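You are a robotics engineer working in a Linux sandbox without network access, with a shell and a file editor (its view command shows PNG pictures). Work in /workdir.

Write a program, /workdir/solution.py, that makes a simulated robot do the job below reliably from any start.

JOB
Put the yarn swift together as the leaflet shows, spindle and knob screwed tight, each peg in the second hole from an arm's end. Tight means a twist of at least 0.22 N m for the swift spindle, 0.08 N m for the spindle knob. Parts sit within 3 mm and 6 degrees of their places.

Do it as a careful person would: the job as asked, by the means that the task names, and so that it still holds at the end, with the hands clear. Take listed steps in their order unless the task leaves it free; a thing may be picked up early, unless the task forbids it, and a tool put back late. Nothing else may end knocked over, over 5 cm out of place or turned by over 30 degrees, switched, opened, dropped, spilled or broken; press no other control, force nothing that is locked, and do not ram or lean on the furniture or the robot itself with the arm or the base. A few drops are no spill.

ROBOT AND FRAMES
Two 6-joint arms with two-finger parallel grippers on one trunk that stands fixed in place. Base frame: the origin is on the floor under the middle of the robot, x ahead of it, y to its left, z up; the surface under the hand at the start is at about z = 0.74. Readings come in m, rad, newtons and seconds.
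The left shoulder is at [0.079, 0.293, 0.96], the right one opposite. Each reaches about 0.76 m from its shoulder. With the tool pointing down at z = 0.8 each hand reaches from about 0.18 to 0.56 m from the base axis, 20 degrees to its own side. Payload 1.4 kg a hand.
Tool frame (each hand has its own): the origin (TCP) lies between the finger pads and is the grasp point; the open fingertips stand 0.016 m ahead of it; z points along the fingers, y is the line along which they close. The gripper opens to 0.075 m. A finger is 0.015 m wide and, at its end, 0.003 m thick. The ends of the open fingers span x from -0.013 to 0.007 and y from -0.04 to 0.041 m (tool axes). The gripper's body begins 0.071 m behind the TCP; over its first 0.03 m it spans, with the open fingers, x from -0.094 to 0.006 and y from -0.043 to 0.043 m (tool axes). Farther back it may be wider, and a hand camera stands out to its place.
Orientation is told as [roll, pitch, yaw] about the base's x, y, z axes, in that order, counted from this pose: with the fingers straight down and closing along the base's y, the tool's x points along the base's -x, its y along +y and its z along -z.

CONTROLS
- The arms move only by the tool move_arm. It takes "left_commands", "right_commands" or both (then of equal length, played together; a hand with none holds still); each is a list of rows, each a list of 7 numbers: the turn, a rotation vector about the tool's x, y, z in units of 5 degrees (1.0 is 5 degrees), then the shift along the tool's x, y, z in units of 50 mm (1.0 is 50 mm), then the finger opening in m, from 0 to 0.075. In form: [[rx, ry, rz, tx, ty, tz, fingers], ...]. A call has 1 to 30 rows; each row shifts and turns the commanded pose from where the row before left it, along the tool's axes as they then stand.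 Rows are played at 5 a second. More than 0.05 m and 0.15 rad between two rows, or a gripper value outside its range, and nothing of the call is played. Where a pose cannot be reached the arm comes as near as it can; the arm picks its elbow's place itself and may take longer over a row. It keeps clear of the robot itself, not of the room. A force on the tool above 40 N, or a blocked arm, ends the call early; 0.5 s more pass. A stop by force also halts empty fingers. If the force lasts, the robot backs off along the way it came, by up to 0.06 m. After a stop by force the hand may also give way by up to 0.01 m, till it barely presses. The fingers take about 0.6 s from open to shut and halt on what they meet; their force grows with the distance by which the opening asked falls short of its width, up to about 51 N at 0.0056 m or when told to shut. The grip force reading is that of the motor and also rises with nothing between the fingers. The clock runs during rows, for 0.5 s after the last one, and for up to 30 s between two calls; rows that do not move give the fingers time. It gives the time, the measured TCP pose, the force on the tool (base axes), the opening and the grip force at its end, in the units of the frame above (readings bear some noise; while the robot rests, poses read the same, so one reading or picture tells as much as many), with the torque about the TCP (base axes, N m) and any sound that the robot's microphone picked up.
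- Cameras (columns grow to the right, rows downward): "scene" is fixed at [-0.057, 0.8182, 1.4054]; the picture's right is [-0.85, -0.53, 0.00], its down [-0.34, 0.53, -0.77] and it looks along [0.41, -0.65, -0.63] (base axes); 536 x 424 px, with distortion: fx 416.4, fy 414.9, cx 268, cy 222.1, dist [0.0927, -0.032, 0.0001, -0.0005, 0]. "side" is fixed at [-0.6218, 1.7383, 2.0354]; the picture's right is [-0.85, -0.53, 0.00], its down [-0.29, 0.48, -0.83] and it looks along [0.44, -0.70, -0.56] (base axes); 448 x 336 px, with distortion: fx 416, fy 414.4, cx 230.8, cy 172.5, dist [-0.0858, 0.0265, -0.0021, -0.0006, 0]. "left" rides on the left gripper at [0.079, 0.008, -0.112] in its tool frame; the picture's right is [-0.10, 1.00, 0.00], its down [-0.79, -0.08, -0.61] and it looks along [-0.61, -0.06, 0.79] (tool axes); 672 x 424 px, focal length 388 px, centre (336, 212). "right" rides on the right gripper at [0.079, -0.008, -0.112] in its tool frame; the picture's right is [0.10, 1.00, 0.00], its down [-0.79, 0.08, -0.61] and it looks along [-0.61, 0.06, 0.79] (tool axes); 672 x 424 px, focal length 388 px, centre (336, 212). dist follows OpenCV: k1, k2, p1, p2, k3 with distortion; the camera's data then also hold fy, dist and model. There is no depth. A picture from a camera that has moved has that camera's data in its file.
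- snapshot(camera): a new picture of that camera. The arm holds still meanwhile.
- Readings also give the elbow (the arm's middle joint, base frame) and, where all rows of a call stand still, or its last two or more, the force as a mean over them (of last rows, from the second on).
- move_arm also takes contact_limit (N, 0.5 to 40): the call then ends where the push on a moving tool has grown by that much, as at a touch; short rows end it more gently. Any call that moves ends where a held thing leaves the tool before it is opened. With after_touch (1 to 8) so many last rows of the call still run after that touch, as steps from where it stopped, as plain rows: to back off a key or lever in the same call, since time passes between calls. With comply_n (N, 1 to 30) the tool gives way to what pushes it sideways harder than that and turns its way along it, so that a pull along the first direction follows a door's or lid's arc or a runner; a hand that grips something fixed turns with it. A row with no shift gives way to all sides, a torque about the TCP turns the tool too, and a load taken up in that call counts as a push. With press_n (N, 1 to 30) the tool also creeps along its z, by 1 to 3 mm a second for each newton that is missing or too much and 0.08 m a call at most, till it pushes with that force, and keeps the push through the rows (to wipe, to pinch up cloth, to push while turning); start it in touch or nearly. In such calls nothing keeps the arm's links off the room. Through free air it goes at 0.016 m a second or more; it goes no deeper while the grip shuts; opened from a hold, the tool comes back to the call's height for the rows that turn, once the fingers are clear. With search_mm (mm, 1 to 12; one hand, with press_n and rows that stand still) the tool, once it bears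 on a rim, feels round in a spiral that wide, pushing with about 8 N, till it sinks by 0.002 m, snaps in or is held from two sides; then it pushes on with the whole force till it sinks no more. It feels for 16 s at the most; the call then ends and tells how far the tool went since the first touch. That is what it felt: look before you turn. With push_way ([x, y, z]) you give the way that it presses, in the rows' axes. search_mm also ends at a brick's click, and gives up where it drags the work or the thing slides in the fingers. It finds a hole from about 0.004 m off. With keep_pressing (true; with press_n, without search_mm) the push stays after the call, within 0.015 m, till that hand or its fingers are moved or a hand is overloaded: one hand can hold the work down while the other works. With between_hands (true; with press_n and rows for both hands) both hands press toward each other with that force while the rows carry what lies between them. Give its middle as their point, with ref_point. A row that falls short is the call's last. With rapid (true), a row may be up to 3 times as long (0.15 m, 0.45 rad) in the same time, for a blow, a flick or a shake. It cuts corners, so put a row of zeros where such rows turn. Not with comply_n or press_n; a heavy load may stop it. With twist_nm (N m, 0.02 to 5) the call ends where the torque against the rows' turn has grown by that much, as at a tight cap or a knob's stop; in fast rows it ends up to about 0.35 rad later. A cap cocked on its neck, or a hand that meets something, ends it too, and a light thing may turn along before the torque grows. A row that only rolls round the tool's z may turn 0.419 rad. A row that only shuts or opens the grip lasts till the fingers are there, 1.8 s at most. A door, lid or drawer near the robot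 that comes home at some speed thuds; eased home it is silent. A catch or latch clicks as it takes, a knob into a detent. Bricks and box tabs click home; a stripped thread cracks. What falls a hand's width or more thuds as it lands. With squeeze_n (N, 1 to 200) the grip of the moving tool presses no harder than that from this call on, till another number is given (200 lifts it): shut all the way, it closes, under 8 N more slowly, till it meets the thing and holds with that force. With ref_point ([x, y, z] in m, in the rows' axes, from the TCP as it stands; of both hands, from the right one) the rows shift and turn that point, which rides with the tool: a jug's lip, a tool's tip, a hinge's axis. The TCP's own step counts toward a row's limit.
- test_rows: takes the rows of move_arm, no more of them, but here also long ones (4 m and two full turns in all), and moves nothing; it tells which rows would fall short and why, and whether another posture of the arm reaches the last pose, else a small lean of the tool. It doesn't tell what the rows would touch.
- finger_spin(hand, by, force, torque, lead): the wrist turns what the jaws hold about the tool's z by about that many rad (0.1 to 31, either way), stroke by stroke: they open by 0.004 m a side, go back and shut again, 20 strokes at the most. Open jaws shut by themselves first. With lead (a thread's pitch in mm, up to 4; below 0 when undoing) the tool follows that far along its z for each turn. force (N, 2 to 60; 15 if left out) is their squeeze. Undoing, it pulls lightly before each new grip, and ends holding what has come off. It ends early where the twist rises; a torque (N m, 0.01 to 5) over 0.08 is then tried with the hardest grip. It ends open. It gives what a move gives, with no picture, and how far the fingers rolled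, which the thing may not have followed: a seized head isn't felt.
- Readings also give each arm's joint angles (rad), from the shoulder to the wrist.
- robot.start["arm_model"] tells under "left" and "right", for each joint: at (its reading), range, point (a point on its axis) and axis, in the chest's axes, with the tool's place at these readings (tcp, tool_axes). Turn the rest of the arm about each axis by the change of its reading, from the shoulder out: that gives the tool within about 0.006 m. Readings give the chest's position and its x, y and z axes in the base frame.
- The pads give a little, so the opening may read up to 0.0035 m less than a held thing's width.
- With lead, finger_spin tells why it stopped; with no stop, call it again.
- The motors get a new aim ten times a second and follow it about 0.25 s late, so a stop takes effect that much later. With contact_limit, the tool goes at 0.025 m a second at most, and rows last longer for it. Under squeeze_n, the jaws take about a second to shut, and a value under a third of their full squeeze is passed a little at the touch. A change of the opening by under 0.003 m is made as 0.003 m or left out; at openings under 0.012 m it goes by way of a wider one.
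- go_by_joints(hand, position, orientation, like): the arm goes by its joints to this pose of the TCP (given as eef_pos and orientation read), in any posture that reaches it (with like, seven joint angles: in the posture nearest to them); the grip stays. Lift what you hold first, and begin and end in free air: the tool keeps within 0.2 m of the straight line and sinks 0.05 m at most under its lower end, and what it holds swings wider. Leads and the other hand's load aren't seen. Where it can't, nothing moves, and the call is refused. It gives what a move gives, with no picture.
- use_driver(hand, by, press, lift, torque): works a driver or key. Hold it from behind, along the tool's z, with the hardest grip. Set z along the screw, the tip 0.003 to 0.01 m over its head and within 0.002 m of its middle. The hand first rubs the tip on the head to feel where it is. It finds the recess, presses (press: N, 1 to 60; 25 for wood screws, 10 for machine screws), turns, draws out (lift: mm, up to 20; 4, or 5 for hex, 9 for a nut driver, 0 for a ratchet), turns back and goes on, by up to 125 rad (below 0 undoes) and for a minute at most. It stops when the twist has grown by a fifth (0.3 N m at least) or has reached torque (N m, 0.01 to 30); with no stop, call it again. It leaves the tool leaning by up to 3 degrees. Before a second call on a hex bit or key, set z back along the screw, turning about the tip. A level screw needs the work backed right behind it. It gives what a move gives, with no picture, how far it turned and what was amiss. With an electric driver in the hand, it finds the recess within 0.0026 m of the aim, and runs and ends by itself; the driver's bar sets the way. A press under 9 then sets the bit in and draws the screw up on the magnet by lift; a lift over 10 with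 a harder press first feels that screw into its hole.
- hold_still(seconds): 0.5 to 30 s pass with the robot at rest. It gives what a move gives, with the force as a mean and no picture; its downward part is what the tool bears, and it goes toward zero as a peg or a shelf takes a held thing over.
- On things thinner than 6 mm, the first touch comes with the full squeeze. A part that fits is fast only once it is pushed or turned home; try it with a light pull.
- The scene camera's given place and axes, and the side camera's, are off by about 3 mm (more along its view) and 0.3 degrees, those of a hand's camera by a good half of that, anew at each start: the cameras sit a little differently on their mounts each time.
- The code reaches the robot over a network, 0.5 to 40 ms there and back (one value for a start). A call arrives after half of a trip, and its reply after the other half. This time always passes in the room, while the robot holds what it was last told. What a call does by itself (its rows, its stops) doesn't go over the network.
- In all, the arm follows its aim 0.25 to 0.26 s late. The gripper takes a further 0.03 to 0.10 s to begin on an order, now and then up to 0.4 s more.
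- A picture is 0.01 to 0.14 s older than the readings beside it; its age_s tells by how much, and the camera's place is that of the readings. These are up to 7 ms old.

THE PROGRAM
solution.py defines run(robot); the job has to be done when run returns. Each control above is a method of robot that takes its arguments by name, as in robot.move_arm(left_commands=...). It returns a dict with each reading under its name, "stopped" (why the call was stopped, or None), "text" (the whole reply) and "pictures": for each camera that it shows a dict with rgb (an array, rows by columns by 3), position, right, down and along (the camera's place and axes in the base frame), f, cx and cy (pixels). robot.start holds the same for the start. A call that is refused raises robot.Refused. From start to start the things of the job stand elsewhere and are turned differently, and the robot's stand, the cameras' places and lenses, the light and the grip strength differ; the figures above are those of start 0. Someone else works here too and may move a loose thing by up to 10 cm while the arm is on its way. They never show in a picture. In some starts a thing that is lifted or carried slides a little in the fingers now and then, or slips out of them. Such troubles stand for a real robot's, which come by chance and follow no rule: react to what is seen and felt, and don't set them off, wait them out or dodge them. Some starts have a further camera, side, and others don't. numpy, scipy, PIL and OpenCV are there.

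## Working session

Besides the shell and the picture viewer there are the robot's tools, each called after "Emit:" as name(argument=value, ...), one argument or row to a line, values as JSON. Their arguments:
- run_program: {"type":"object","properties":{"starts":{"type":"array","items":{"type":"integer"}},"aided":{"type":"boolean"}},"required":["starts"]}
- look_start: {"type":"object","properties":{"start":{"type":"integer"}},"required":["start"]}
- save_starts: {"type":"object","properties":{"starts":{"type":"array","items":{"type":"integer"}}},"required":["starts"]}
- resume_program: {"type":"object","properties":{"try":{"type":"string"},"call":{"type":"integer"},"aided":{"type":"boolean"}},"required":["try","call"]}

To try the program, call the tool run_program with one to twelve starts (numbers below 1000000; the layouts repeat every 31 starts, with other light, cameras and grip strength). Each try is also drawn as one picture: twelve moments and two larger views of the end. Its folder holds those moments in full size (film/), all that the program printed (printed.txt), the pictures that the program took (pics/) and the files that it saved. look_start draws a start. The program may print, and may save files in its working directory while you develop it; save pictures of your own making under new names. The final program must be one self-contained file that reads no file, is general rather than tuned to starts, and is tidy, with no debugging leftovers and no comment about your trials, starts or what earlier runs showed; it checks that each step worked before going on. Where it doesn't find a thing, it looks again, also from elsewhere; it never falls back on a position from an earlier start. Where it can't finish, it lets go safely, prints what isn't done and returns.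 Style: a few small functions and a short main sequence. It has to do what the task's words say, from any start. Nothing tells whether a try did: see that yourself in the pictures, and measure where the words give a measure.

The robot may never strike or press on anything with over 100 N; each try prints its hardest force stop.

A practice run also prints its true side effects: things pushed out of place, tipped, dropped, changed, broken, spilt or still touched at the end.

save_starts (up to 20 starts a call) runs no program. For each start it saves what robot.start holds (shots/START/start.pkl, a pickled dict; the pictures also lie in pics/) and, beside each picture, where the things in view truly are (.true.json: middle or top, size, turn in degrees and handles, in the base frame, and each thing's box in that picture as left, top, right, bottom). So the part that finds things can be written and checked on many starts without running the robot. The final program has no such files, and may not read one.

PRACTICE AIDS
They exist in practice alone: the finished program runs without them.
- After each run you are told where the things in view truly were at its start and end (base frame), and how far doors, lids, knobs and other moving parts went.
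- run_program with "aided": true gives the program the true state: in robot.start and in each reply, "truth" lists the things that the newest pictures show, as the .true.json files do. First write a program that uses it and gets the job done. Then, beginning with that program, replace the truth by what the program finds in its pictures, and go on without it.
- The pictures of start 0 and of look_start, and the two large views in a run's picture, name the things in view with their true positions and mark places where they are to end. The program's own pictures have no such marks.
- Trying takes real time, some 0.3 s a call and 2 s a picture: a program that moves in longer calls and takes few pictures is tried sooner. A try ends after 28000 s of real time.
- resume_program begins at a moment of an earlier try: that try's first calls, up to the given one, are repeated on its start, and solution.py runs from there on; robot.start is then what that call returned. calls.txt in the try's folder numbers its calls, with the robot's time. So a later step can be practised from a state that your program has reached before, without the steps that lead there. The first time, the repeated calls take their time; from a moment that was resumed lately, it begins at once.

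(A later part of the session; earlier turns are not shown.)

View /workdir/m.png

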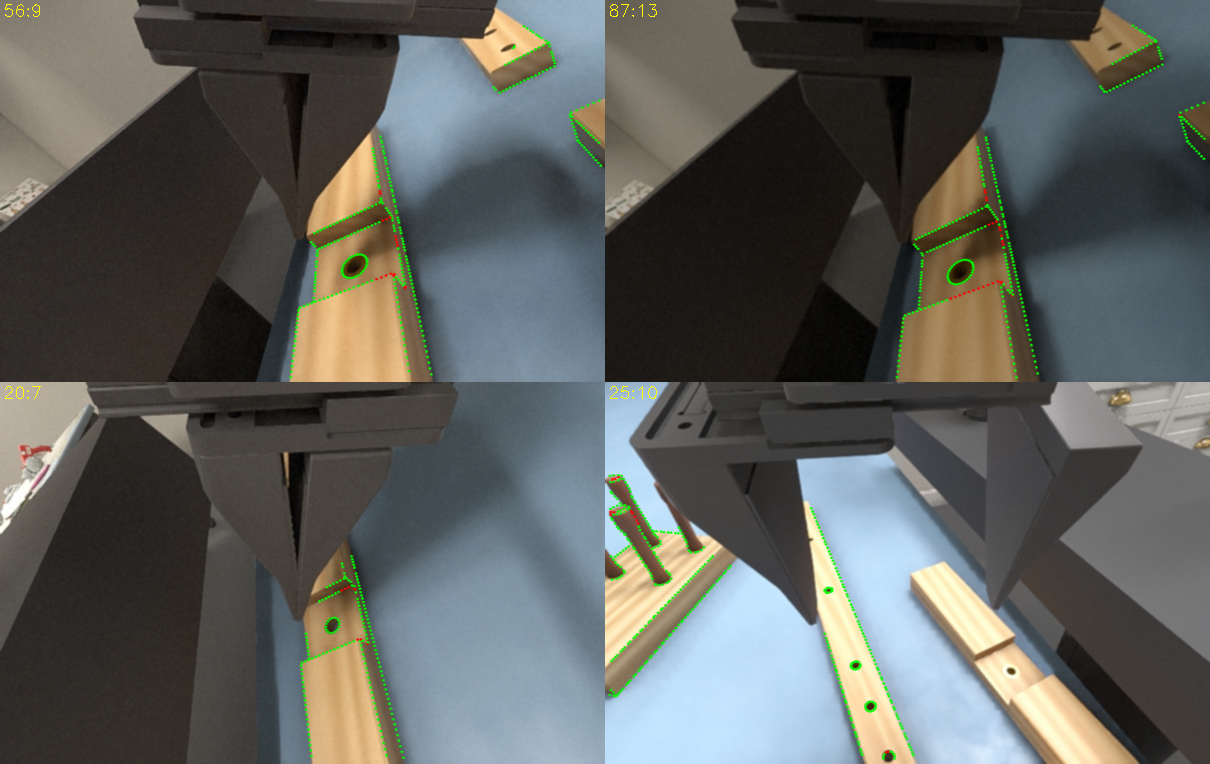

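```bash
cd /workdir; wc -l src/*.py; cat src/i_steps.py
```

```text
    95 src/a_geom.py
   167 src/b_shapes.py
   107 src/c_belief.py
    62 src/d_kin.py
   203 src/e_vision.py
   154 src/f_hand.py
   223 src/g_bench.py
   260 src/h_plan.py
   362 src/i_steps.py
   426 src/j_fit.py
    79 src/k_main.py
  2138 total


# ---------------------------------------------------------------- looking round

LOOKOUTS = [np.array([x, y, TABLE]) for x in (0.27, 0.42, 0.57) for y in (-0.3, -0.05, 0.2, 0.45)]


def obstacles(bench, *but):
    return Relief([thing for thing in bench.things + [bench.stand] if thing not in but])


def park(bench, hand):
    aside = pose([0.17, 0.56 * hand.sign, 0.95], tool_at(1.15 * hand.sign, 0.1))
    if norm(hand.p - aside[:3, 3]) > 0.08:
        hand.lag = np.zeros(6)
        hand.play(route(hand, aside, obstacles(bench, hand.held)))


def travel(bench, hand, T):
    """Bring the tool to T, after getting the other hand out of the way."""
    park(bench, bench.hands[hand is bench.hands[0]])
    hand.lag = np.zeros(6)
    hand.play(route(hand, T, obstacles(bench, hand.held)))


def look_at(bench, point):
    """Look at the point from above, if possible with an empty hand, and search that picture for whatever is lost."""
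    best = (np.inf, None, None)
    for hand in bench.hands:
        sight = apply(hand.camera.local, 0.33 * unit([0, -0.22, 1]))
        poses = np.array([pose(point - R @ sight, R) for R in itertools.starmap(tool_at, itertools.product(TURNS, (-0.15, 0, 0.2)))])
        relief = obstacles(bench, hand.held)
        total = cost(hand, poses, relief, OPEN) + 0.3 * np.abs(hand.joints(poses) - hand.joints(hand.T)).max(1)
        if hand.held:
            total += 5 + relief.crowding(poses @ hand.held.local, hand.held.shape.skin)
        if total.min() < best[0]:
            best = (total.min(), hand, poses[total.argmin()])
    _, hand, T = best
    if hand is None:
        return {}
    if not hand.held:
        hand.grip = OPEN
    travel(bench, hand, T)
    seen = bench.look(hand)
    bench.search()
    return seen


def locate(bench, thing):
    """If the thing is lost, look for it: first where it was last, then all over the table."""
    thing = thing.chain[-1]
    if thing not in bench.lost:
        return
    last = np.r_[thing.p[:2], TABLE]
    points = sorted(LOOKOUTS, key=lambda point: norm(point - last))
    for point in [last] * bool(thing.p[2]) + points + [point + [0.06, 0.11, 0] for point in points]:
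        look_at(bench, point)
        if thing not in bench.lost:
            return
    raise Trouble(f"the {thing.name} is nowhere to be seen")


def tell_apart(bench, kind, *shapes):
    """The two feet differ only in the side that their notch is on, and so do the two arms."""
    lower, upper = bench.parts["lower " + kind], bench.parts["upper " + kind]
    margin = 0
    for thing, sign in ((lower, 1), (upper, -1)) * 2:
        if abs(margin) < 12:
            look_at(bench, thing.p + 0.03 * RANDOM.normal(size=3) * [1, 1, 0] * (margin != 0))
            doubt = 2 * bench.belief.doubt(thing, bench.view.camera) + LEEWAY
            fits = [bench.view.fit(Thing(kind, shape, thing.T), bench.around(thing), doubt) for shape in shapes]
            margin += sign * sum(k * found.count * (found.met - 0.5) for k, found in zip((1, -1), fits) if all(fits))
            P('>> twins', kind, round(margin), [f and (round(f.met, 2), f.count) for f in fits])  #D
    for thing, name, shape in zip((lower, upper) if margin > 0 else (upper, lower), ("lower ", "upper "), shapes):
        thing.name, thing.shape = name + kind, shape
        bench.parts[thing.name] = thing


def survey(bench):
    """Find everything: large things in the scene picture, the rest with the hands' cameras."""
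    picture = bench.robot.start["pictures"]["scene"]
    scene = View(picture, bench.belief.enter(Thing("camera", local=stated_pose(picture)), [0.004] * 3 + [0.005] * 3))
    for thing in list(bench.lost):
        if thing.shape.radius > 0.1:
            bench.find(scene, thing)
    for hand in bench.hands:
        bench.look(hand)
        bench.search()
    for name in ("block", "spindle"):
        bench.forget(bench.parts[name])
        locate(bench, bench.parts[name])
    for thing in bench.parts.values():
        locate(bench, thing)
    tell_apart(bench, "foot", LOWER_FOOT, UPPER_FOOT)
    tell_apart(bench, "arm", LOWER_ARM, UPPER_ARM)


def vouched(seen, thing):
    """Whether anything was seen of the thing and of all that stands with it."""
    return any(seen[other] for other in seen if other.chain[-1] is thing.chain[-1])


def must_see(bench, hand, thing):
    """Look, and make sure that the thing is where it should be."""
    seen = bench.look(hand)
    if seen.get(thing) is False and (thing.name == "peg" or not vouched(seen, thing)):
        bench.missed = thing if thing.name == "peg" else thing.chain[-1]
        raise Trouble(f"the {thing.name} is not where it was")


def verify(bench, thing):
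    """Have a good look at a thing that was missed. What is gone from there is lost, till it is found again."""
    seen = look_at(bench, thing.p) or {thing: False}
    near = [other for other in seen if seen[other] is False and norm(other.p - thing.p) < 0.1]
    for gone in {other.chain[-1] for other in near if not vouched(seen, other)}:
        bench.forget(gone)
    if thing in near and thing.carrier and vouched(seen, thing):
        bench.forget(thing)
    bench.search()


# ---------------------------------------------------------------- taking parts and setting them down

def reach_for(bench, hand, thing, way):
    """Put the open fingers round the thing."""
    hand.grip = way.opening
    travel(bench, hand, before(grasp(thing, way)))
    must_see(bench, hand, thing)
    hand.settle(raised(grasp(thing, way), 0.028), 0.003)
    hand.trim()
    hand.go(raised(grasp(thing, way), 0.005), stride=0.012)
    must_see(bench, hand, thing)
    hand.settle(grasp(thing, way), 0.001, tries=2)


def close_on(bench, hand, thing, width):
    """Shut the fingers, which centres the thing between them and turns it flat against them."""
    hand.fingers(0)
    if abs(hand.opening - width) > 0.004:
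        bench.shake(thing, 3)
        raise Trouble(f"the fingers have not closed on the {thing.name}")
    local = inv(hand.T) @ thing.T
    if is_bar(thing):
        local = moved(local, turn=swing(local[:3, 1], Y * np.sign(local[1, 1])))
    else:
        local = moved(local, turn=swing(local[:3, 2], unit(local[:3, 2] * [1, 0, 1])))
    ahead = np.r_[unit(np.cross(hand.T[:3, 1], Z)) @ hand.T[:3, :3], 0, 0, 0]
    spread = np.vstack([np.diag([0.0007, 0.0007, 0.0007, 0.008, 0.02, 0.008]), 0.0015 * ahead])
    bench.belief.put(thing, moved(local, -Y * local[1, 3]), spread, hand)
    hand.held = thing


def lift(hand, height):
    """Straight up at first, then on to that height as near to straight as the arm can."""
    top = within_reach(hand, hand.reading(moved(hand.T, Z * height + (overhang(hand.held) if hand.held else 0))))
    start = raised(hand.arm.read, min(height, 0.02))
    hand.play(line(hand.arm.read, start, 0.012) + line(start, top, 0.015))


def take(bench, hand, thing, way):
    hand.mishaps.append(grasp(thing, way))
    reach_for(bench, hand, thing, way)
    close_on(bench, hand, thing, way.width)
    lift(hand, 0.035)
    hand.mishaps.pop()
    bench.look(hand)


def let_go(bench, hand, carrier=None):
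    thing, hand.held = hand.held, None
    hand.fingers(hand.opening + 0.014)
    bench.belief.hand_over(thing, carrier)
    bench.belief.loosen(thing, [0.001] * 3 + [0.01] * 3)


def withdraw(bench, hand):
    lift(hand, 0.045)
    return bench.look(hand)


def best_variant(bench, hand, goal, rise):
    thing = hand.held
    costs = delivery(hand, thing, inv(thing.local), goal, rise, obstacles(bench, thing))
    if np.isinf(costs.min()):
        raise Trouble(f"the {thing.name} can't be brought to its place as it is held")
    return variants(thing, goal)[costs.argmin()]


def set_down(bench, hand, goal):
    """Put the held thing on the table."""
    thing = hand.held
    goal = best_variant(bench, hand, goal, 0.02)
    travel(bench, hand, raised(goal, 0.02) @ inv(thing.local))
    bench.look(hand)
    hand.trim()
    hand.go(raised(goal, -0.002) @ inv(thing.local), stride=0.007)
    let_go(bench, hand)
    bench.belief.put(thing, levelled(thing.T, rest_for(thing)), play(thing) * [3, 3, 2, 30 if lies(thing) else 1, 30 if lies(thing) else 1, 3])
    if withdraw(bench, hand).get(thing) is False:
        verify(bench, thing)


# ---------------------------------------------------------------- where to build, and where parts wait

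# Half sizes of the rectangles about the site, along the lower foot and across it, that a waiting part has to keep out of.
FEET = [(0.16, 0.045), (0.055, 0.16)]
KEEP_OUT = {"lower foot": [], "upper foot": FEET[:1], "spindle": FEET, "ring": FEET, "lower arm": FEET, "peg": [(0.25, 0.25)],
            "upper arm": FEET + [(0.05, 0.225)], "knob": [(0.24, 0.055), (0.055, 0.24), (0.1, 0.1)]}
CROSS = np.array([(a, b, -0.01) for k in np.linspace(-0.145, 0.145, 15) for w in (-0.03, 0.03) for a, b in ((k, w), (w, k))])
SWEEP = np.array([(r * np.cos(a), r * np.sin(a), 0.052) for r in (0.17, 0.204) for a in np.arange(0, 2 * np.pi, 0.08)])


def in_the_way(thing, poses):
    """For each of these poses in the site's frame, whether the thing would hinder the work from there."""
    points = np.abs(spread_out(poses, thing.shape.skin)[..., :2])
    return sum(((points < half).all(2).any(1) for half in KEEP_OUT[thing.name]), np.zeros(len(poses), bool))


def choose_site(bench):
    """A place for the lower foot: near both arms, with room for the swift to spin, and with few parts to clear away."""
    foot, loose = bench.parts["lower foot"], [thing for thing in bench.parts.values() if thing.name in KEEP_OUT]
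    sites = np.array([levelled(foot.T, rest_for(foot))] + [
        pose((x, y, 0), rot(Z * yaw)) @ rest_for(foot)
        for x, y, yaw in itertools.product(np.arange(0.33, 0.48, 0.0125), np.arange(0.04, 0.36, 0.02), TURNS[:12])])
    relief, places = obstacles(bench, *loose), sites[:, :2, 3]
    total = relief.crowding(sites, SWEEP) + relief.crowding(sites, CROSS) + 50 * ~bench.on_table(sites, CROSS)
    total += 100 * np.maximum(np.linalg.norm(places - shoulder(1)[:2], axis=1) - 0.4, 0)
    total += 25 * np.maximum(np.linalg.norm(places - shoulder(-1)[:2], axis=1) - 0.58, 0)
    total += sum((3 if is_bar(thing) else 2) * in_the_way(thing, np.linalg.inv(sites) @ thing.T) for thing in loose)
    total[0] -= 1.5
    P('>> site', total.min().round(1), total.argmin(), places[total.argmin()], round(np.degrees(heading(sites[total.argmin(), :3, 0]))))  #D
    return sites[total.argmin()]


def rest_for(thing):
    return KINDS[thing.name].rests[thing.name == "spindle"]


def rests(bench, thing, relief, count):
    """Some free places on the table where the thing can wait."""
    turned = np.array([pose(R=rot(Z * yaw)) @ rest_for(thing) for yaw in RANDOM.uniform(-np.pi, np.pi, 200)])
    poses = np.tile(turned, (80 if is_bar(thing) else 20, 1, 1))
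    poses[:, :2, 3] += RANDOM.uniform([0.24, -0.35], [0.6, 0.6], (len(poses), 2))
    poses = poses[bench.on_table(poses, 1.1 * thing.shape.skin[::7])]
    poses = poses[~in_the_way(thing, inv(bench.site) @ poses)]
    crowding = relief.crowding(poses, thing.shape.skin)
    return poses[np.argsort(crowding, kind="stable")[:min(count, (crowding < 0.5).sum())]]


def plan_relay(bench, thing, goal, rise):
    """The cheapest move to a free place from which the thing can go to the goal, if one is given: cost, hand, way, place."""
    relief, best = obstacles(bench, thing), (np.inf, None, None, None)
    options = pickups(bench.hands, thing, relief)
    for rest in rests(bench, thing, relief, 60) if options else ():
        total, hand, way = plan_move(options, thing, rest, 0.02, relief)
        if total < best[0]:
            there = Thing(thing.name, thing.shape, rest)
            onward = pickups(bench.hands, there, relief)
            total += plan_move(onward, there, rest if goal is None else goal, rise, relief)[0]
            best = min(best, (total, hand, way, rest), key=lambda plan: plan[0])
    P('PLAN relay', thing.name, '%.1f' % best[0], best[1] and (best[1].name, np.round(best[2], 3), best[3][:2, 3]))  #D
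    return best


def draw_out(bench, thing):
    """If a bar lies too near the robot's stand for a grip, hook the shut fingers behind it and pull it out."""
    if not is_bar(thing) or thing.p[0] > 0.25:
        return
    relief = obstacles(bench, thing)
    grips = pickups(bench.hands, thing, relief)
    if any(value + near_stand(hand, grasp(thing, way), way.opening) < 8 for value, hand, way in grips):
        return
    out, (_, half_width, half_height) = thing.T[:3, 1] * np.sign(thing.T[0, 1]), thing.shape.skin.max(0)
    tip = thing.p - out * (half_width + 0.016) + Z * (half_height - 0.009)
    options = []
    for hand, turn, pitch, pull in itertools.product(bench.hands, (-1.57, 1.57), (0, 0.3, 0.6), (0.05, 0.035, 0.02)):
        R = rot(np.cross(Z, out) * 0.65) @ tool_at(heading(out) + turn, pitch)
        hook = pose(tip - 0.016 * R[:, 2], R)
        poses = np.array([moved(hook, 0.03 * (out + Z)), moved(hook, out * (pull + 0.005))])
        room = relief.crowding(moved(thing.T, out * pull)[None], thing.shape.skin)[0]
        total = cost(hand, poses, relief, 0).sum() + strain(hand, hook) + room - 50 * pull
        options.append((total, hand, hook, *poses))
    total, hand, hook, waiting, end = min(options, key=lambda option: option[0])
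    P('>> draw', thing.name, hand.name, total, gap(hook, end).round(3))  #D
    if total < LAST_RESORT:
        hand.fingers(0)
        travel(bench, hand, waiting)
        must_see(bench, hand, thing)
        hand.settle(waiting, 0.003)
        hand.go(raised(hook, 0.014), hook, hook, end, stride=0.007)
        lift(hand, 0.06)
        thing.local = moved(thing.T, gap(hook, end)[:3])
        bench.forget(thing)
        locate(bench, thing)


def put_aside(bench, thing, goal=None, rise=0.02, limit=np.inf):
    """Move the thing to a better place, if that can be done for less than the limit."""
    total, hand, way, rest = plan_relay(bench, thing, goal, rise)
    if total < limit:
        take(bench, hand, thing, way)
        set_down(bench, hand, rest)
    return total < limit


def empty(bench, hand):
    """Set down whatever the hand holds, at the easiest free place. If it can't lie there, put it down a little higher, or on end."""
    thing = hand.held
    if thing is None:
        return
    relief = obstacles(bench, thing)
    places = rests(bench, thing, relief, 100)
    on_end = [pose((*place[:2, 3], TABLE - thing.shape.skin[:, 2].min())) for place in places if not is_bar(thing)]
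    for goals in (places, [raised(place, 0.008) for place in places], on_end):
        costs = [delivery(hand, thing, inv(thing.local), goal, 0.02, relief).min() for goal in goals]
        if np.isfinite(costs).any():
            return set_down(bench, hand, goals[np.argmin(costs)])
    raise Trouble(f"there is no place to set the {thing.name} down")


def fetch(bench, thing, goal, rise):
    """Take the thing up so that it can go to the goal; if no one grasp does that well, move it to a better place first."""
    for hand in bench.hands:
        if hand.held is thing and np.isfinite(delivery(hand, thing, inv(thing.local), goal, rise, obstacles(bench, thing)).min()):
            return hand
        empty(bench, hand)
    for relays in range(3):
        locate(bench, thing)
        draw_out(bench, thing)
        relief = obstacles(bench, thing)
        total, hand, way = plan_move(pickups(bench.hands, thing, relief), thing, goal, rise, relief)
        P('PLAN', thing.name, '%.1f' % total, hand and hand.name, way and np.round(way, 3))  #D
        stays = thing.name in ("peg", "spindle") and not lies(thing)
        if total < 6 + 3 * relays or stays and hand or not put_aside(bench, thing, goal, rise, total - 1.5):
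            break
    else:
        hand = None
    if hand is None:
        if bench.parts["lower arm"].carrier is bench.parts["spindle"]:
            turn_arms(bench, 0.8, 0.2)
        raise Trouble(f"the {thing.name} can't be brought to its place")
    take(bench, hand, thing, way)
    return hand


def lay_foot(bench):
    """Clear a site, and lay the lower foot there."""
    foot = bench.parts["lower foot"]
    for thing in bench.parts.values():
        locate(bench, thing)
    bench.site = choose_site(bench)
    for thing in sorted(bench.parts.values(), key=lambda thing: thing.shape.radius):
        if thing.name in KEEP_OUT and in_the_way(thing, inv(bench.site)[None] @ thing.T)[0]:
            draw_out(bench, thing)
            if not put_aside(bench, thing):
                look_at(bench, LOOKOUTS[RANDOM.integers(len(LOOKOUTS))])
                raise Trouble(f"the {thing.name} can't be cleared away")
    if norm(gap(foot.T, bench.site)) > 0.01:
        set_down(bench, fetch(bench, foot, bench.site, 0.02), bench.site)
    locate(bench, foot)
    if norm(foot.p - bench.site[:3, 3]) > 0.015:
        raise Trouble("the lower foot is not at its site")
```

```bash
cd /workdir; cat exp/t_draw.py; cat dev/build.sh dev/final.sh; cat src/h_plan.py
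```

```text
def run(robot):
    robot = Rob(robot); bench = Bench(robot)
    persist(bench, survey); bench.site = choose_site(bench)
    thing = min((t for t in bench.parts.values() if is_bar(t) and t.name != "leaflet"), key=lambda t: t.p[0])
    def job(bench):
        locate(bench, thing); versus(bench, thing.name)
        draw_out(bench, thing); versus(bench, thing.name)
        print(thing.name, thing.p, put_aside(bench, thing))
    persist(bench, job)
#!/bin/bash
# usage: dev/build.sh files... : dev build of solution.py
cd /workdir; cat src/[a-y]_*.py dev/dv.py dev/hooks.py "$@" > solution.py; python3 -m py_compile solution.py
#!/bin/bash
# the self-contained build of solution.py
cd /workdir; cat src/[a-y]_*.py | grep -v '#D$' | cat -s | python3 -c "
import sys,re
s=sys.stdin.read()
s=re.sub(r'\n+(?=(def |class |@functools|# -----))',lambda m:'\n\n\n',s)
s=re.sub(r'(@functools.cache)\n+',r'\1\n',s)
sys.stdout.write(s)" > solution.py; python3 -m py_compile solution.py; wc solution.py


# ---------------------------------------------------------------- room to move, and ways to hold things

CELL, CORNER = 0.002, np.array([-0.1, -0.8])
MARGINS = (-0.004, 0.002, 0.005, 0.01, 0.02)
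LAST_RESORT = 20.0
CROWDING = np.array([np.inf, LAST_RESORT, 2.0, 0.6, 0.15, 0.0])
JOINT_MARGINS = np.array([0.1, 0.1, 0.25, 0.06, 0.1, 0.12])


class Relief:
    """The height of the things on the table, cell by cell, grown by each of the margins."""

    def __init__(self, things):
        top = np.zeros((550, 850), np.float32)
        pieces = [apply(thing.T, corners) for thing in things for _, corners in thing.shape.hulls]
        for corners in sorted(pieces, key=lambda corners: corners[:, 2].max()):
            cv2.fillConvexPoly(top, cv2.convexHull(self.cells(corners)[:, ::-1].copy()), corners[:, 2].max())
        discs = [cv2.getStructuringElement(cv2.MORPH_ELLIPSE, (2 * round(max(m, 0) / CELL) + 1,) * 2) for m in MARGINS]
        self.tops = np.dstack([np.maximum(cv2.dilate(top, disc) + m, TABLE - 0.001 + min(m, 0)) for m, disc in zip(MARGINS, discs)])

    @staticmethod
    def cells(points):
        return np.clip(np.round((points[..., :2] - CORNER) / CELL), 0, [549, 849]).astype(np.int32)

    def crowding(self, poses, points):
        """For each pose, the cost of how near these points come to anything."""
        points = spread_out(poses, points)
        cells = self.cells(points)
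        return CROWDING[(points[..., 2:] > self.tops[cells[..., 0], cells[..., 1]]).all(1).sum(1)]


STAND_RELIEF = Relief([Thing("stand", STAND)])


def strain(hand, poses):
    """For each pose of the tool, the cost of how near the joints are to their ends."""
    q = hand.joints(poses)
    spare = np.minimum(q - LIMITS[:, 0], LIMITS[:, 1] - q) / JOINT_MARGINS
    least = spare.min(-1)
    return (1.5 / np.maximum(spare, 1) ** 2).sum(-1) + np.where(least > 1, 0, np.where(least > 0.4, LAST_RESORT, np.inf))


def hand_skin(opening):
    return gripper(round(opening * 500) * 2).skin


def cost(hand, poses, relief, opening):
    """For each pose of the tool, how awkward it is; infinite if it is out of reach or in something's way."""
    total = strain(hand, poses)
    reached = np.isfinite(total)
    total[reached] += relief.crowding(poses[reached], hand_skin(opening))
    return total


class Grip(NamedTuple):
    """How a kind of part is held."""
    width: float
    depth: float  # how far ahead of the TCP the fingers pinch it
    floor: float  # the fingertips stay above this z of the part
    pitch: float  # the lean of the hand that shows its fit best
    steep: float  # beyond this lean the camera shows its fit poorly
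    aim: float = 0.0  # mm by which its hole lies farther ahead than the camera makes it seem
    offsets: tuple = (0.0,)  # places along a bar
    necks: tuple = ()  # other places along its axis, with their widths


class Way(NamedTuple):
    """One way to hold a part: the hand faces by the yaw, leans forward by the pitch and sideways by the lean."""
    yaw: float
    pitch: float
    offset: float
    width: float
    lean: float = 0.0

    @property
    def opening(self):
        return self.width + (0.013 if self.lean else 0.02)


FOOT_GRIP = Grip(0.044, 0.004, -0.007, 0.25, 0.7, offsets=(0, 0.037, 0.05, -0.05, 0.075, -0.075))
ARM_GRIP = Grip(0.032, 0.008, -0.005, 0.25, 0.7, 0.8, (0, 0.031, 0.045, -0.045, 0.07, -0.07, 0.1, -0.1))
GRIPS = {"lower foot": FOOT_GRIP, "upper foot": FOOT_GRIP, "lower arm": ARM_GRIP, "upper arm": ARM_GRIP,
         "spindle": Grip(0.034, 0.003, -0.021, 0.15, 0.35, necks=((-0.012, 0.034), (0.027, 0.008), (-0.039, 0.008))),
         "ring": Grip(0.03, 0.011, -0.0035, 0.15, 0.55, -0.5),
         "knob": Grip(0.03, 0.006, -0.0075, 0.0, 0.7),
         "peg": Grip(0.0156, 0.002, 0.026, 0.15, 0.55, necks=((0.003, 0.012),))}
PITCHES = (-0.3, 0, 0.15, 0.3, 0.45, 0.6, 0.75, 0.9)
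TURNS = np.arange(24) * np.pi / 12


def tool_at(yaw, pitch):
    return rot(Z * yaw) @ rot(-Y * pitch) @ DOWN


def ways_to_hold(thing):
    """Every way to hold the thing as it lies or stands."""
    grip, product = GRIPS[thing.name], itertools.product

    def clear(way):
        return not thing.shape.contains(apply(inv(thing.T) @ grasp(thing, way), hand_skin(way.width + 0.006)))

    if is_bar(thing):
        return [Way(*way) for way in product((0, np.pi), PITCHES, grip.offsets, [grip.width], (0, -0.18, 0.18))]
    if lies(thing):
        ways = [Way(yaw, pitch, *neck) for yaw, pitch, neck in product((0, np.pi), np.arange(-0.9, 0.91, 0.1), grip.necks)]
        return [way._replace(lean=lean) for way in filter(clear, ways) for lean in (0, -0.2, 0.2, -0.4, 0.4)]
    ways = [Way(0, pitch, 0, grip.width) for pitch in PITCHES]
    if thing.name == "peg":
        ways += filter(clear, [Way(0, pitch, *grip.necks[0]) for pitch in PITCHES[-3:]])
    return [way._replace(yaw=yaw) for way in ways for yaw in TURNS]


def grasp(thing, way):
    """The pose of the tool for one of those ways."""
    grip, T, yaw = GRIPS[thing.name], thing.T, way.yaw
    depth = 0.009 if way.width < grip.width else grip.depth
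    below = (0.016 - depth) * np.cos(way.pitch) + 0.007 * abs(np.sin(way.pitch)) + (0.015 if is_bar(thing) else way.opening / 2) * abs(way.lean)
    yaw += heading(T[:3, 0]) if is_bar(thing) else heading(T[:3, 2]) if lies(thing) else 0
    along = np.cos(yaw) * X + np.sin(yaw) * Y
    if lies(thing) or way.width < grip.width:
        pinch = apply(T, Z * way.offset)
        pinch[2] = max(pinch[2], TABLE + 0.002 + below)
    else:
        pinch = apply(T, Z * (grip.floor + below)) + way.offset * unit(along - T[:3, 2] * (along @ T[:3, 2]))
    R = rot(along * way.lean) @ tool_at(yaw, way.pitch)
    return pose(pinch - R[:, 2] * depth, R)


def before(T):
    """Where the tool waits and looks before a grasp at T."""
    return raised(T @ pose(-0.025 * Z), 0.025)


def variants(thing, T):
    """The poses in which the thing looks the same as at T."""
    return np.array([T @ pose(R=rot(Z * turn)) for turn in ((0, np.pi) if is_bar(thing) else TURNS)])


def clockwise_runs(costs):
    """For each of the turns, how many that are not ruled out follow each other clockwise from it."""
    return np.array([np.argmin(np.r_[np.roll(costs[::-1] < LAST_RESORT, i + 1), False]) for i in range(len(costs))])


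def blindness(thing, hold, camera):
    """The cost of a hold that puts the part's tenon at the picture's rim, or hides it behind the part."""
    seen = inv(hold @ camera.local)
    tip = unit(apply(seen, Z * thing.shape.skin[:, 2].min()))
    return 50 * max(-tip[1] / tip[2] - 0.44, 0) + 20 * max(0.42 - np.arccos(abs(tip @ seen[:3, 2])), 0)


def delivery(hand, thing, hold, goal, rise, relief):
    """For each variant of the goal, the cost of setting the thing there from above. The hold is the tool in its frame."""
    poses = variants(thing, goal) @ hold
    above = poses + rise * np.outer([0, 0, 1, 0], [0, 0, 0, 1])
    pitch, grip = np.arctan2(-poses[:, 2, 0], -poses[:, 2, 2]), GRIPS[thing.name]
    total = strain(hand, above) / 2 + 1.5 * np.abs(pitch - grip.pitch) + 8 * np.abs(poses[:, 2, 1])
    if goal[2, 3] > TABLE + 0.05 and thing.name == "peg":
        total += blindness(thing, hold, hand.camera)
    if goal[2, 3] > TABLE + 0.02:
        total += 5 * np.maximum(pitch - grip.steep, 0) + 25 * np.maximum(0.85 - hand.joints(poses)[:, 2], 0)
    reached = np.isfinite(total)
    total[reached] += cost(hand, poses[reached], relief, grip.width + 0.012)
    if thing.name == "knob" and goal[2, 3] > TABLE + 0.05:
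        total += 0.5 * np.maximum(14 - clockwise_runs(total), 0)
    return total


def dislike(thing, way):
    if is_bar(thing):
        return 15 * abs(way.offset) + (way.offset < 0) + 15 * abs(way.lean)
    return 4 * abs(way.lean) + 2 * (way.width < 0.01)


def pickups(hands, thing, relief):
    """The ways in which the hands can get hold of the thing: cost, hand and way."""
    found = []
    for opening, group in itertools.groupby(sorted(ways_to_hold(thing), key=lambda way: way.opening), lambda way: way.opening):
        ways = list(group)
        poses = np.array([grasp(thing, way) for way in ways])
        waits = np.array([before(T) for T in poses])
        for hand in hands:
            total = [dislike(thing, way) for way in ways] + cost(hand, poses, relief, opening) + cost(hand, waits, relief, opening) / 3
            total += 0.15 * np.abs(hand.joints(waits) - hand.joints(hand.T)).max(1)
            for T in hand.mishaps:
                total += 3 * (np.linalg.norm((poses - T)[:, :3] * [1, 1, 1, 25], axis=(1, 2)) < 0.7)
            found += [(value, hand, way) for value, way in zip(total, ways) if np.isfinite(value)]
    return sorted(found, key=lambda option: option[0])


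def overhang(thing):
    """The shift that draws the thing out from under the robot's stand."""
    points = apply(thing.T, thing.shape.skin)
    return X * np.max(0.18 - points[np.abs(points[:, 1]) < 0.44, 0], initial=0)


def near_stand(hand, T, opening):
    """The robot keeps its hands off its stand by their readings, wherever they truly are."""
    return 0 if T[0, 3] > 0.36 else 10 * min(STAND_RELIEF.crowding(hand.reading(T)[None], hand_skin(opening))[0], 1)


def plan_move(options, thing, goal, rise, relief):
    """Of these pickups, the cheapest one that also takes the thing to the goal: cost, hand and way."""
    best, known = (np.inf, None, None), {}
    if relief.crowding(moved(thing.T, 0.04 * Z + overhang(thing))[None], thing.shape.skin) >= LAST_RESORT:
        return best
    for value, hand, way in options:
        if value >= best[0]:
            break
        key = (hand, way[1:4]) if not is_bar(thing) and not lies(thing) else (hand, way[:4])
        if key not in known:
            known[key] = delivery(hand, thing, inv(thing.T) @ grasp(thing, way._replace(lean=0)), goal, rise, relief).min()
        if value + known[key] < best[0]:
            total = value + known[key] + near_stand(hand, grasp(thing, way), way.opening)
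            best = min(best, (total, hand, way), key=lambda plan: plan[0])
    return best


def within_reach(hand, read):
    """This reading, drawn towards the arm's base or away from it till the arm can get there."""
    out = unit((read[:3, 3] - shoulder(hand.sign)) * [1, 1, 0])
    for shift in sorted(np.arange(-0.25, 0.1, 0.01), key=abs):
        if slack(inverse(hand.sign, moved(read, out * shift))) > 0.04:
            return moved(read, out * shift)
    return read


def crossing(hand, tops, bow):
    """Readings that lead from one pose to the other by the joints, which bow out by that much on the way."""
    qa, qb = inverse(hand.sign, np.array(tops))
    shares = np.linspace(0, 1, int(((np.abs(qb - qa) + 1.3 * np.abs(bow)) * [1.2, 1.2, 1, 1, 1, 1]).max() / 0.115) + 2)
    q = qa + np.outer(shares, qb - qa) + np.outer(np.sin(np.pi * shares), bow)
    return [forward(hand.sign, joints)[0] for joints in q] if slack(q).min() > 0.02 else []


def route(hand, goal, relief):
    """Readings that lead to the goal, or as near as the arm gets: up, across as low as is safe, and down."""
    points = hand.shape.skin
    if hand.held:
        points = np.vstack([points, apply(hand.held.local, hand.held.shape.skin)])
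    ends = (hand.arm.read, within_reach(hand, hand.reading(goal)))
    errors = (inv(hand.arm.read) @ hand.T, inv(hand.reading(goal)) @ goal)
    lowest = [apply(T, points)[:, 2].min() for T in (hand.T, goal)]
    best, bows = (np.inf, None), np.outer((0, -0.3, 0.3), (0, 1, -1.2, 0.2, 0, 0))
    for _ in range(12):
        for height, bow in itertools.product((0.765, 0.79, 0.82, 0.85, 0.88, 0.91, 0.94), bows):
            tops = [within_reach(hand, raised(T, max(height - low, 0))) for T, low in zip(ends, lowest)]
            if across := crossing(hand, tops, bow):
                path = line(ends[0], tops[0], 0.03)[:-1] + across + line(tops[1], ends[1], 0.025)
                dense = np.array([between(A, B, k) @ between(*errors, i / len(across))
                                  for i, (A, B) in enumerate(zip(across, across[1:])) for k in (0.33, 0.67, 1)])
                on_way = np.minimum(*[np.linalg.norm(dense[:, :3, 3] - T[:3, 3], axis=1) for T in (hand.T, goal)]) > 0.03
                crowding = relief.crowding(dense, points)
                if crowding.max() < LAST_RESORT:
                    best = min(best, (8 * (crowding * on_way).max() + 0.05 * len(path), path), key=lambda option: option[0])
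        if best[1]:
            return best[1]
        bows = bows * [0, 1, 1, 1, 0, 0] * 0.8 + RANDOM.normal(0, [0.2, 0.1, 0.1, 0.1, 0, 0.6], bows.shape)
    raise Trouble(f"the {hand.name} hand finds no clear way")
```

```bash
cd /workdir; cat src/a_geom.py src/f_hand.py; grep -n "STAND" -r src | head; ls; ls runs 2>/dev/null | tail -3
```

```text
"""Assembles the yarn swift: feet, spindle, ring, arms, knob and pegs, in the leaflet's order.

The joints read some degrees off, so every grasp and every fit is aimed by the hand's own camera:
models of the parts are fitted to the edges in its picture, and the hand moves by what they show.
"""
import contextlib
import copy
import functools
import itertools
from typing import NamedTuple

import cv2
import numpy as np
from scipy.linalg import block_diag, eigh
from scipy.spatial import ConvexHull
from scipy.spatial.transform import Rotation

# ---------------------------------------------------------------- poses

X, Y, Z = np.eye(3)
DOWN = np.diag([-1.0, 1.0, -1.0])
TABLE = 0.74
RANDOM = np.random.default_rng(0)


def unit(v):
    v = np.asarray(v, float)
    return v / np.maximum(np.linalg.norm(v, axis=-1, keepdims=True), 1e-12)


def rot(v):
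    return cv2.Rodrigues(np.asarray(v, float))[0]


def rotvec(R):
    return Rotation.from_matrix(R[:3, :3]).as_rotvec()


def pose(p=(0, 0, 0), R=np.eye(3)):
    T = np.eye(4)
    T[:3, :3], T[:3, 3] = R, p
    return T


def inv(T):
    return pose(-T[:3, :3].T @ T[:3, 3], T[:3, :3].T)


def apply(T, points):
    return np.asarray(points) @ T[:3, :3].T + T[:3, 3]


def spread_out(poses, points):
    """The points at each of the poses."""
    return points @ np.swapaxes(poses[:, :3, :3], 1, 2) + poses[:, None, :3, 3]


def moved(T, shift=(0, 0, 0), turn=(0, 0, 0), about=None):
    """T turned about a point (its own origin unless given) and shifted, both in base axes."""
    about = T[:3, 3] if about is None else about
    R = rot(turn)
    return pose(about + R @ (T[:3, 3] - about) + shift, R @ T[:3, :3])


def raised(T, height):
    return pose(T[:3, 3] + Z * height, T[:3, :3])


def gap(A, B):
    """The shift and turn that take pose A to pose B."""
    return np.r_[B[:3, 3] - A[:3, 3], rotvec(B[:3, :3] @ A[:3, :3].T)]


def between(A, B, share):
    d = gap(A, B) * share
    return moved(A, d[:3], d[3:])


def heading(v):
    return np.arctan2(v[1], v[0])


def wrap(angle, period=2 * np.pi):
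    return (angle + period / 2) % period - period / 2


def swing(a, b):
    """The shortest turn that takes direction a to direction b."""
    axis = np.cross(a, b)
    return unit(axis) * np.arctan2(np.linalg.norm(axis), np.dot(a, b))


def norm(v):
    return float(np.linalg.norm(v))


# ---------------------------------------------------------------- hands

OPEN = 0.075
ARM_ERRORS = [0.03] * 5 + [0.07] + [0.03] * 4 + [0.006] * 3 + [0.012] * 2 + [0.005] * 3
WOBBLE = np.array([0.0006] * 3 + [0.0026] * 3)
MOST_LAG = np.array([0.01] * 3 + [0.04] * 3)


class Arm(Thing):
    """The tool's pose by its reading, with the joints' offsets and sag and the errors of the base and the tool."""

    def __init__(self, sign):
        super().__init__("arm", local=np.zeros(len(ARM_ERRORS)))
        self.sign, self.read, self.cache = sign, None, None

    def true(self, read, errors=None):
        e = self.local if errors is None else errors
        q = inverse(self.sign, read)
        T, joints = forward(self.sign, q)
        out = np.array([np.cos(q[0]), -self.sign * np.sin(q[0]), 0])
        load = np.r_[(joints[:3] - T[:3, 3]) @ out, (joints[3] - T[:3, 3]) @ np.cross(Z, out)]
        T = forward(self.sign, q + e[:6] + np.r_[0, e[6:10] * load, 0])[0] @ inv(T) @ read @ pose(e[15:])
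        return moved(T, e[10:13], np.r_[e[13:15], 0], shoulder(self.sign))

    def note(self, read):
        self.read, self.cache = read, {}

    @property
    def T(self):
        if "T" not in self.cache:
            self.cache["T"] = self.true(self.read)
        return self.cache["T"]

    def nudge(self, step):
        self.local = self.local + step
        self.cache.pop("T", None)

    def own_slope(self):
        if "slope" not in self.cache:
            steps = self.local + 1e-5 * np.eye(len(self.local))
            self.cache["slope"] = np.column_stack([gap(self.T, self.true(self.read, e)) / 1e-5 for e in steps])
        return self.cache["slope"]


def line(A, B, stride, turn=0.14):
    """The poses of the rows that lead straight from A to B."""
    d = gap(A, B)
    count = int(np.ceil(max(norm(d[:3]) / stride, norm(d[3:]) / min(turn, 9 * stride), 1e-3)))
    return [between(A, B, (i + 1) / count) for i in range(count)]


class Trouble(Exception):
    """A step did not go as planned."""


class Hand(Thing):
    """A gripper with its camera. It is told true poses, and works out the readings that go with them."""

    def __init__(self, robot, side, belief):
        self.robot, self.belief, self.sign = robot, belief, 1 if side == "left" else -1
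        self.arm = belief.enter(Arm(self.sign), ARM_ERRORS)
        super().__init__(side, carrier=self.arm)
        belief.enter(self, WOBBLE)
        self.grip, self.held, self.aligned, self.mishaps = OPEN, None, False, []
        self.note(robot.start)
        self.command, self.lag = self.arm.read, np.zeros(6)
        mount = inv(self.arm.read) @ stated_pose(robot.start["pictures"][side])
        self.camera = belief.enter(Thing("camera", local=mount, carrier=self), [0.002] * 3 + [0.003] * 3)

    def note(self, reply):
        R = Rotation.from_euler("xyz", reply[self.name + "_orientation"]).as_matrix() @ DOWN
        read = pose(reply[self.name + "_eef_pos"], R)
        if self.arm.read is not None:
            keep = np.exp(-norm(gap(self.arm.read, read) * [8, 8, 8, 2, 2, 2]) - 0.02)
            self.local = between(np.eye(4), self.local, keep)
            self.belief.loosen(self, WOBBLE * np.sqrt(1 - keep ** 2), keep)
            self.belief.loosen(self.arm, np.multiply(ARM_ERRORS, 0.02 * np.sqrt(1 - keep)))
        self.arm.note(read)
        self.reply, self.force = reply, np.array(reply[self.name + "_contact_force"])
        self.opening = reply[self.name + "_opening"]
        self.shape = gripper(round(self.opening * 500) * 2)

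    def picture(self):
        return View(self.robot.snapshot(camera=self.name)["pictures"][self.name], self.camera)

    def reading(self, T):
        """The reading at which the tool truly is at T."""
        read = T
        for _ in range(4):
            d = gap(self.arm.true(read) @ self.local, T)
            read = moved(read, d[:3], d[3:])
        return read

    def pushing(self, T, force, point):
        """The command under which the tool, held at T, pushes with that force at that point."""
        return sprung(self.sign, self.reading(T), np.r_[force, np.cross(point - T[:3, 3], force)])

    def joints(self, poses):
        """The joint readings, roughly, for true poses of the tool."""
        return inverse(self.sign, poses) - self.arm.local[:6]

    def play(self, path, grip=None, **options):
        """Set the fingers if a grip is given; then go through these readings, one a row, commanding ahead by the lag."""
        aims = [self.command]
        if grip is not None:
            self.grip, aims = grip, aims * 2
        for T in path:
            wanted = moved(T, self.lag[:3], self.lag[3:])
            aim = clamped(self.sign, wanted)
            if norm(gap(aim, wanted)[:3]) > 0.02:
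                raise Trouble(f"the {self.name} arm does not reach that far")
            aims += line(aims[-1], aim, 0.049, 0.44 if "rapid" in options else 0.14)
        for first in range(0, len(aims) - 1, 30):
            part = aims[first:first + 31]
            steps = [inv(A) @ B for A, B in zip(part, part[1:])]
            rows = [[*map(float, np.r_[np.degrees(rotvec(d)) / 5, d[:3, 3] / 0.05]), self.grip] for d in steps]
            self.note(self.robot.move_arm(**{self.name + "_commands": rows}, **options))
            self.command = part[-1]
            stopped = self.reply["stopped"]
            if stopped or "out of reach" in self.reply["text"] or norm(gap(self.command, self.arm.read)[:3]) > 0.06:
                self.rest()
                raise Trouble(f"the {self.name} arm was stopped: {stopped or 'it fell short'}")
            if self.held and self.opening < 0.003:
                raise Trouble(f"the {self.held.name} has slipped out")

    def rest(self):
        """Take the load off the arm: its command becomes the pose that it has."""
        here = {"position": "_eef_pos", "orientation": "_orientation", "like": "_joint angles"}
        self.command, self.lag = self.arm.read, np.zeros(6)
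        self.note(self.robot.go_by_joints(hand=self.name, **{key: self.reply[self.name + v] for key, v in here.items()}))

    def trim(self):
        """Make up, from now on, for what friction and load keep the tool behind its command in free air."""
        self.lag = np.clip(gap(self.arm.read, self.command), -MOST_LAG, MOST_LAG)

    def go(self, *poses, stride=0.02):
        path = [self.arm.read]
        for T in poses:
            path += line(path[-1], self.reading(T), stride)
        self.play(path[1:])

    def settle(self, T, within, tries=3):
        """Go to T in free air, and correct till it is that near."""
        for _ in range(tries):
            d = gap(self.T, T)
            if max(norm(d[:2]), abs(d[2]) / 2, norm(d[3:]) / 12) < within:
                break
            self.trim()
            self.go(T)

    def fingers(self, opening):
        self.grip = float(np.clip(opening, 0, OPEN))
        self.play([self.arm.read])
src/h_plan.py:34:STAND_RELIEF = Relief([Thing("stand", STAND)])
src/h_plan.py:200:    return 0 if T[0, 3] > 0.36 else 10 * min(STAND_RELIEF.crowding(hand.reading(T)[None], hand_skin(opening))[0], 1)
src/b_shapes.py:124:STAND = Shape(0.004).box((-0.09, -0.432, 0.8), (0.164, 0.432, 0.85)).box((-0.09, -0.04, 0.8), (-0.01, 0.04, 1.5))
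src/b_shapes.py:125:STAND.box((0.01, 0.25, 0.8), (0.11, 0.35, 1.0)).box((0.01, -0.35, 0.8), (0.11, -0.25, 1.0))
src/g_bench.py:89:        self.stand, self.lost = Thing("stand", STAND), list(self.parts.values())
__pycache__
bak
dev
exp
lay0.png
lay1.png
m.png
m1.png
m2.png
pics
runs
shots
solution.py
src
src_old
start0
tools_lay.py
028_start56
028_start8
028_start87
```

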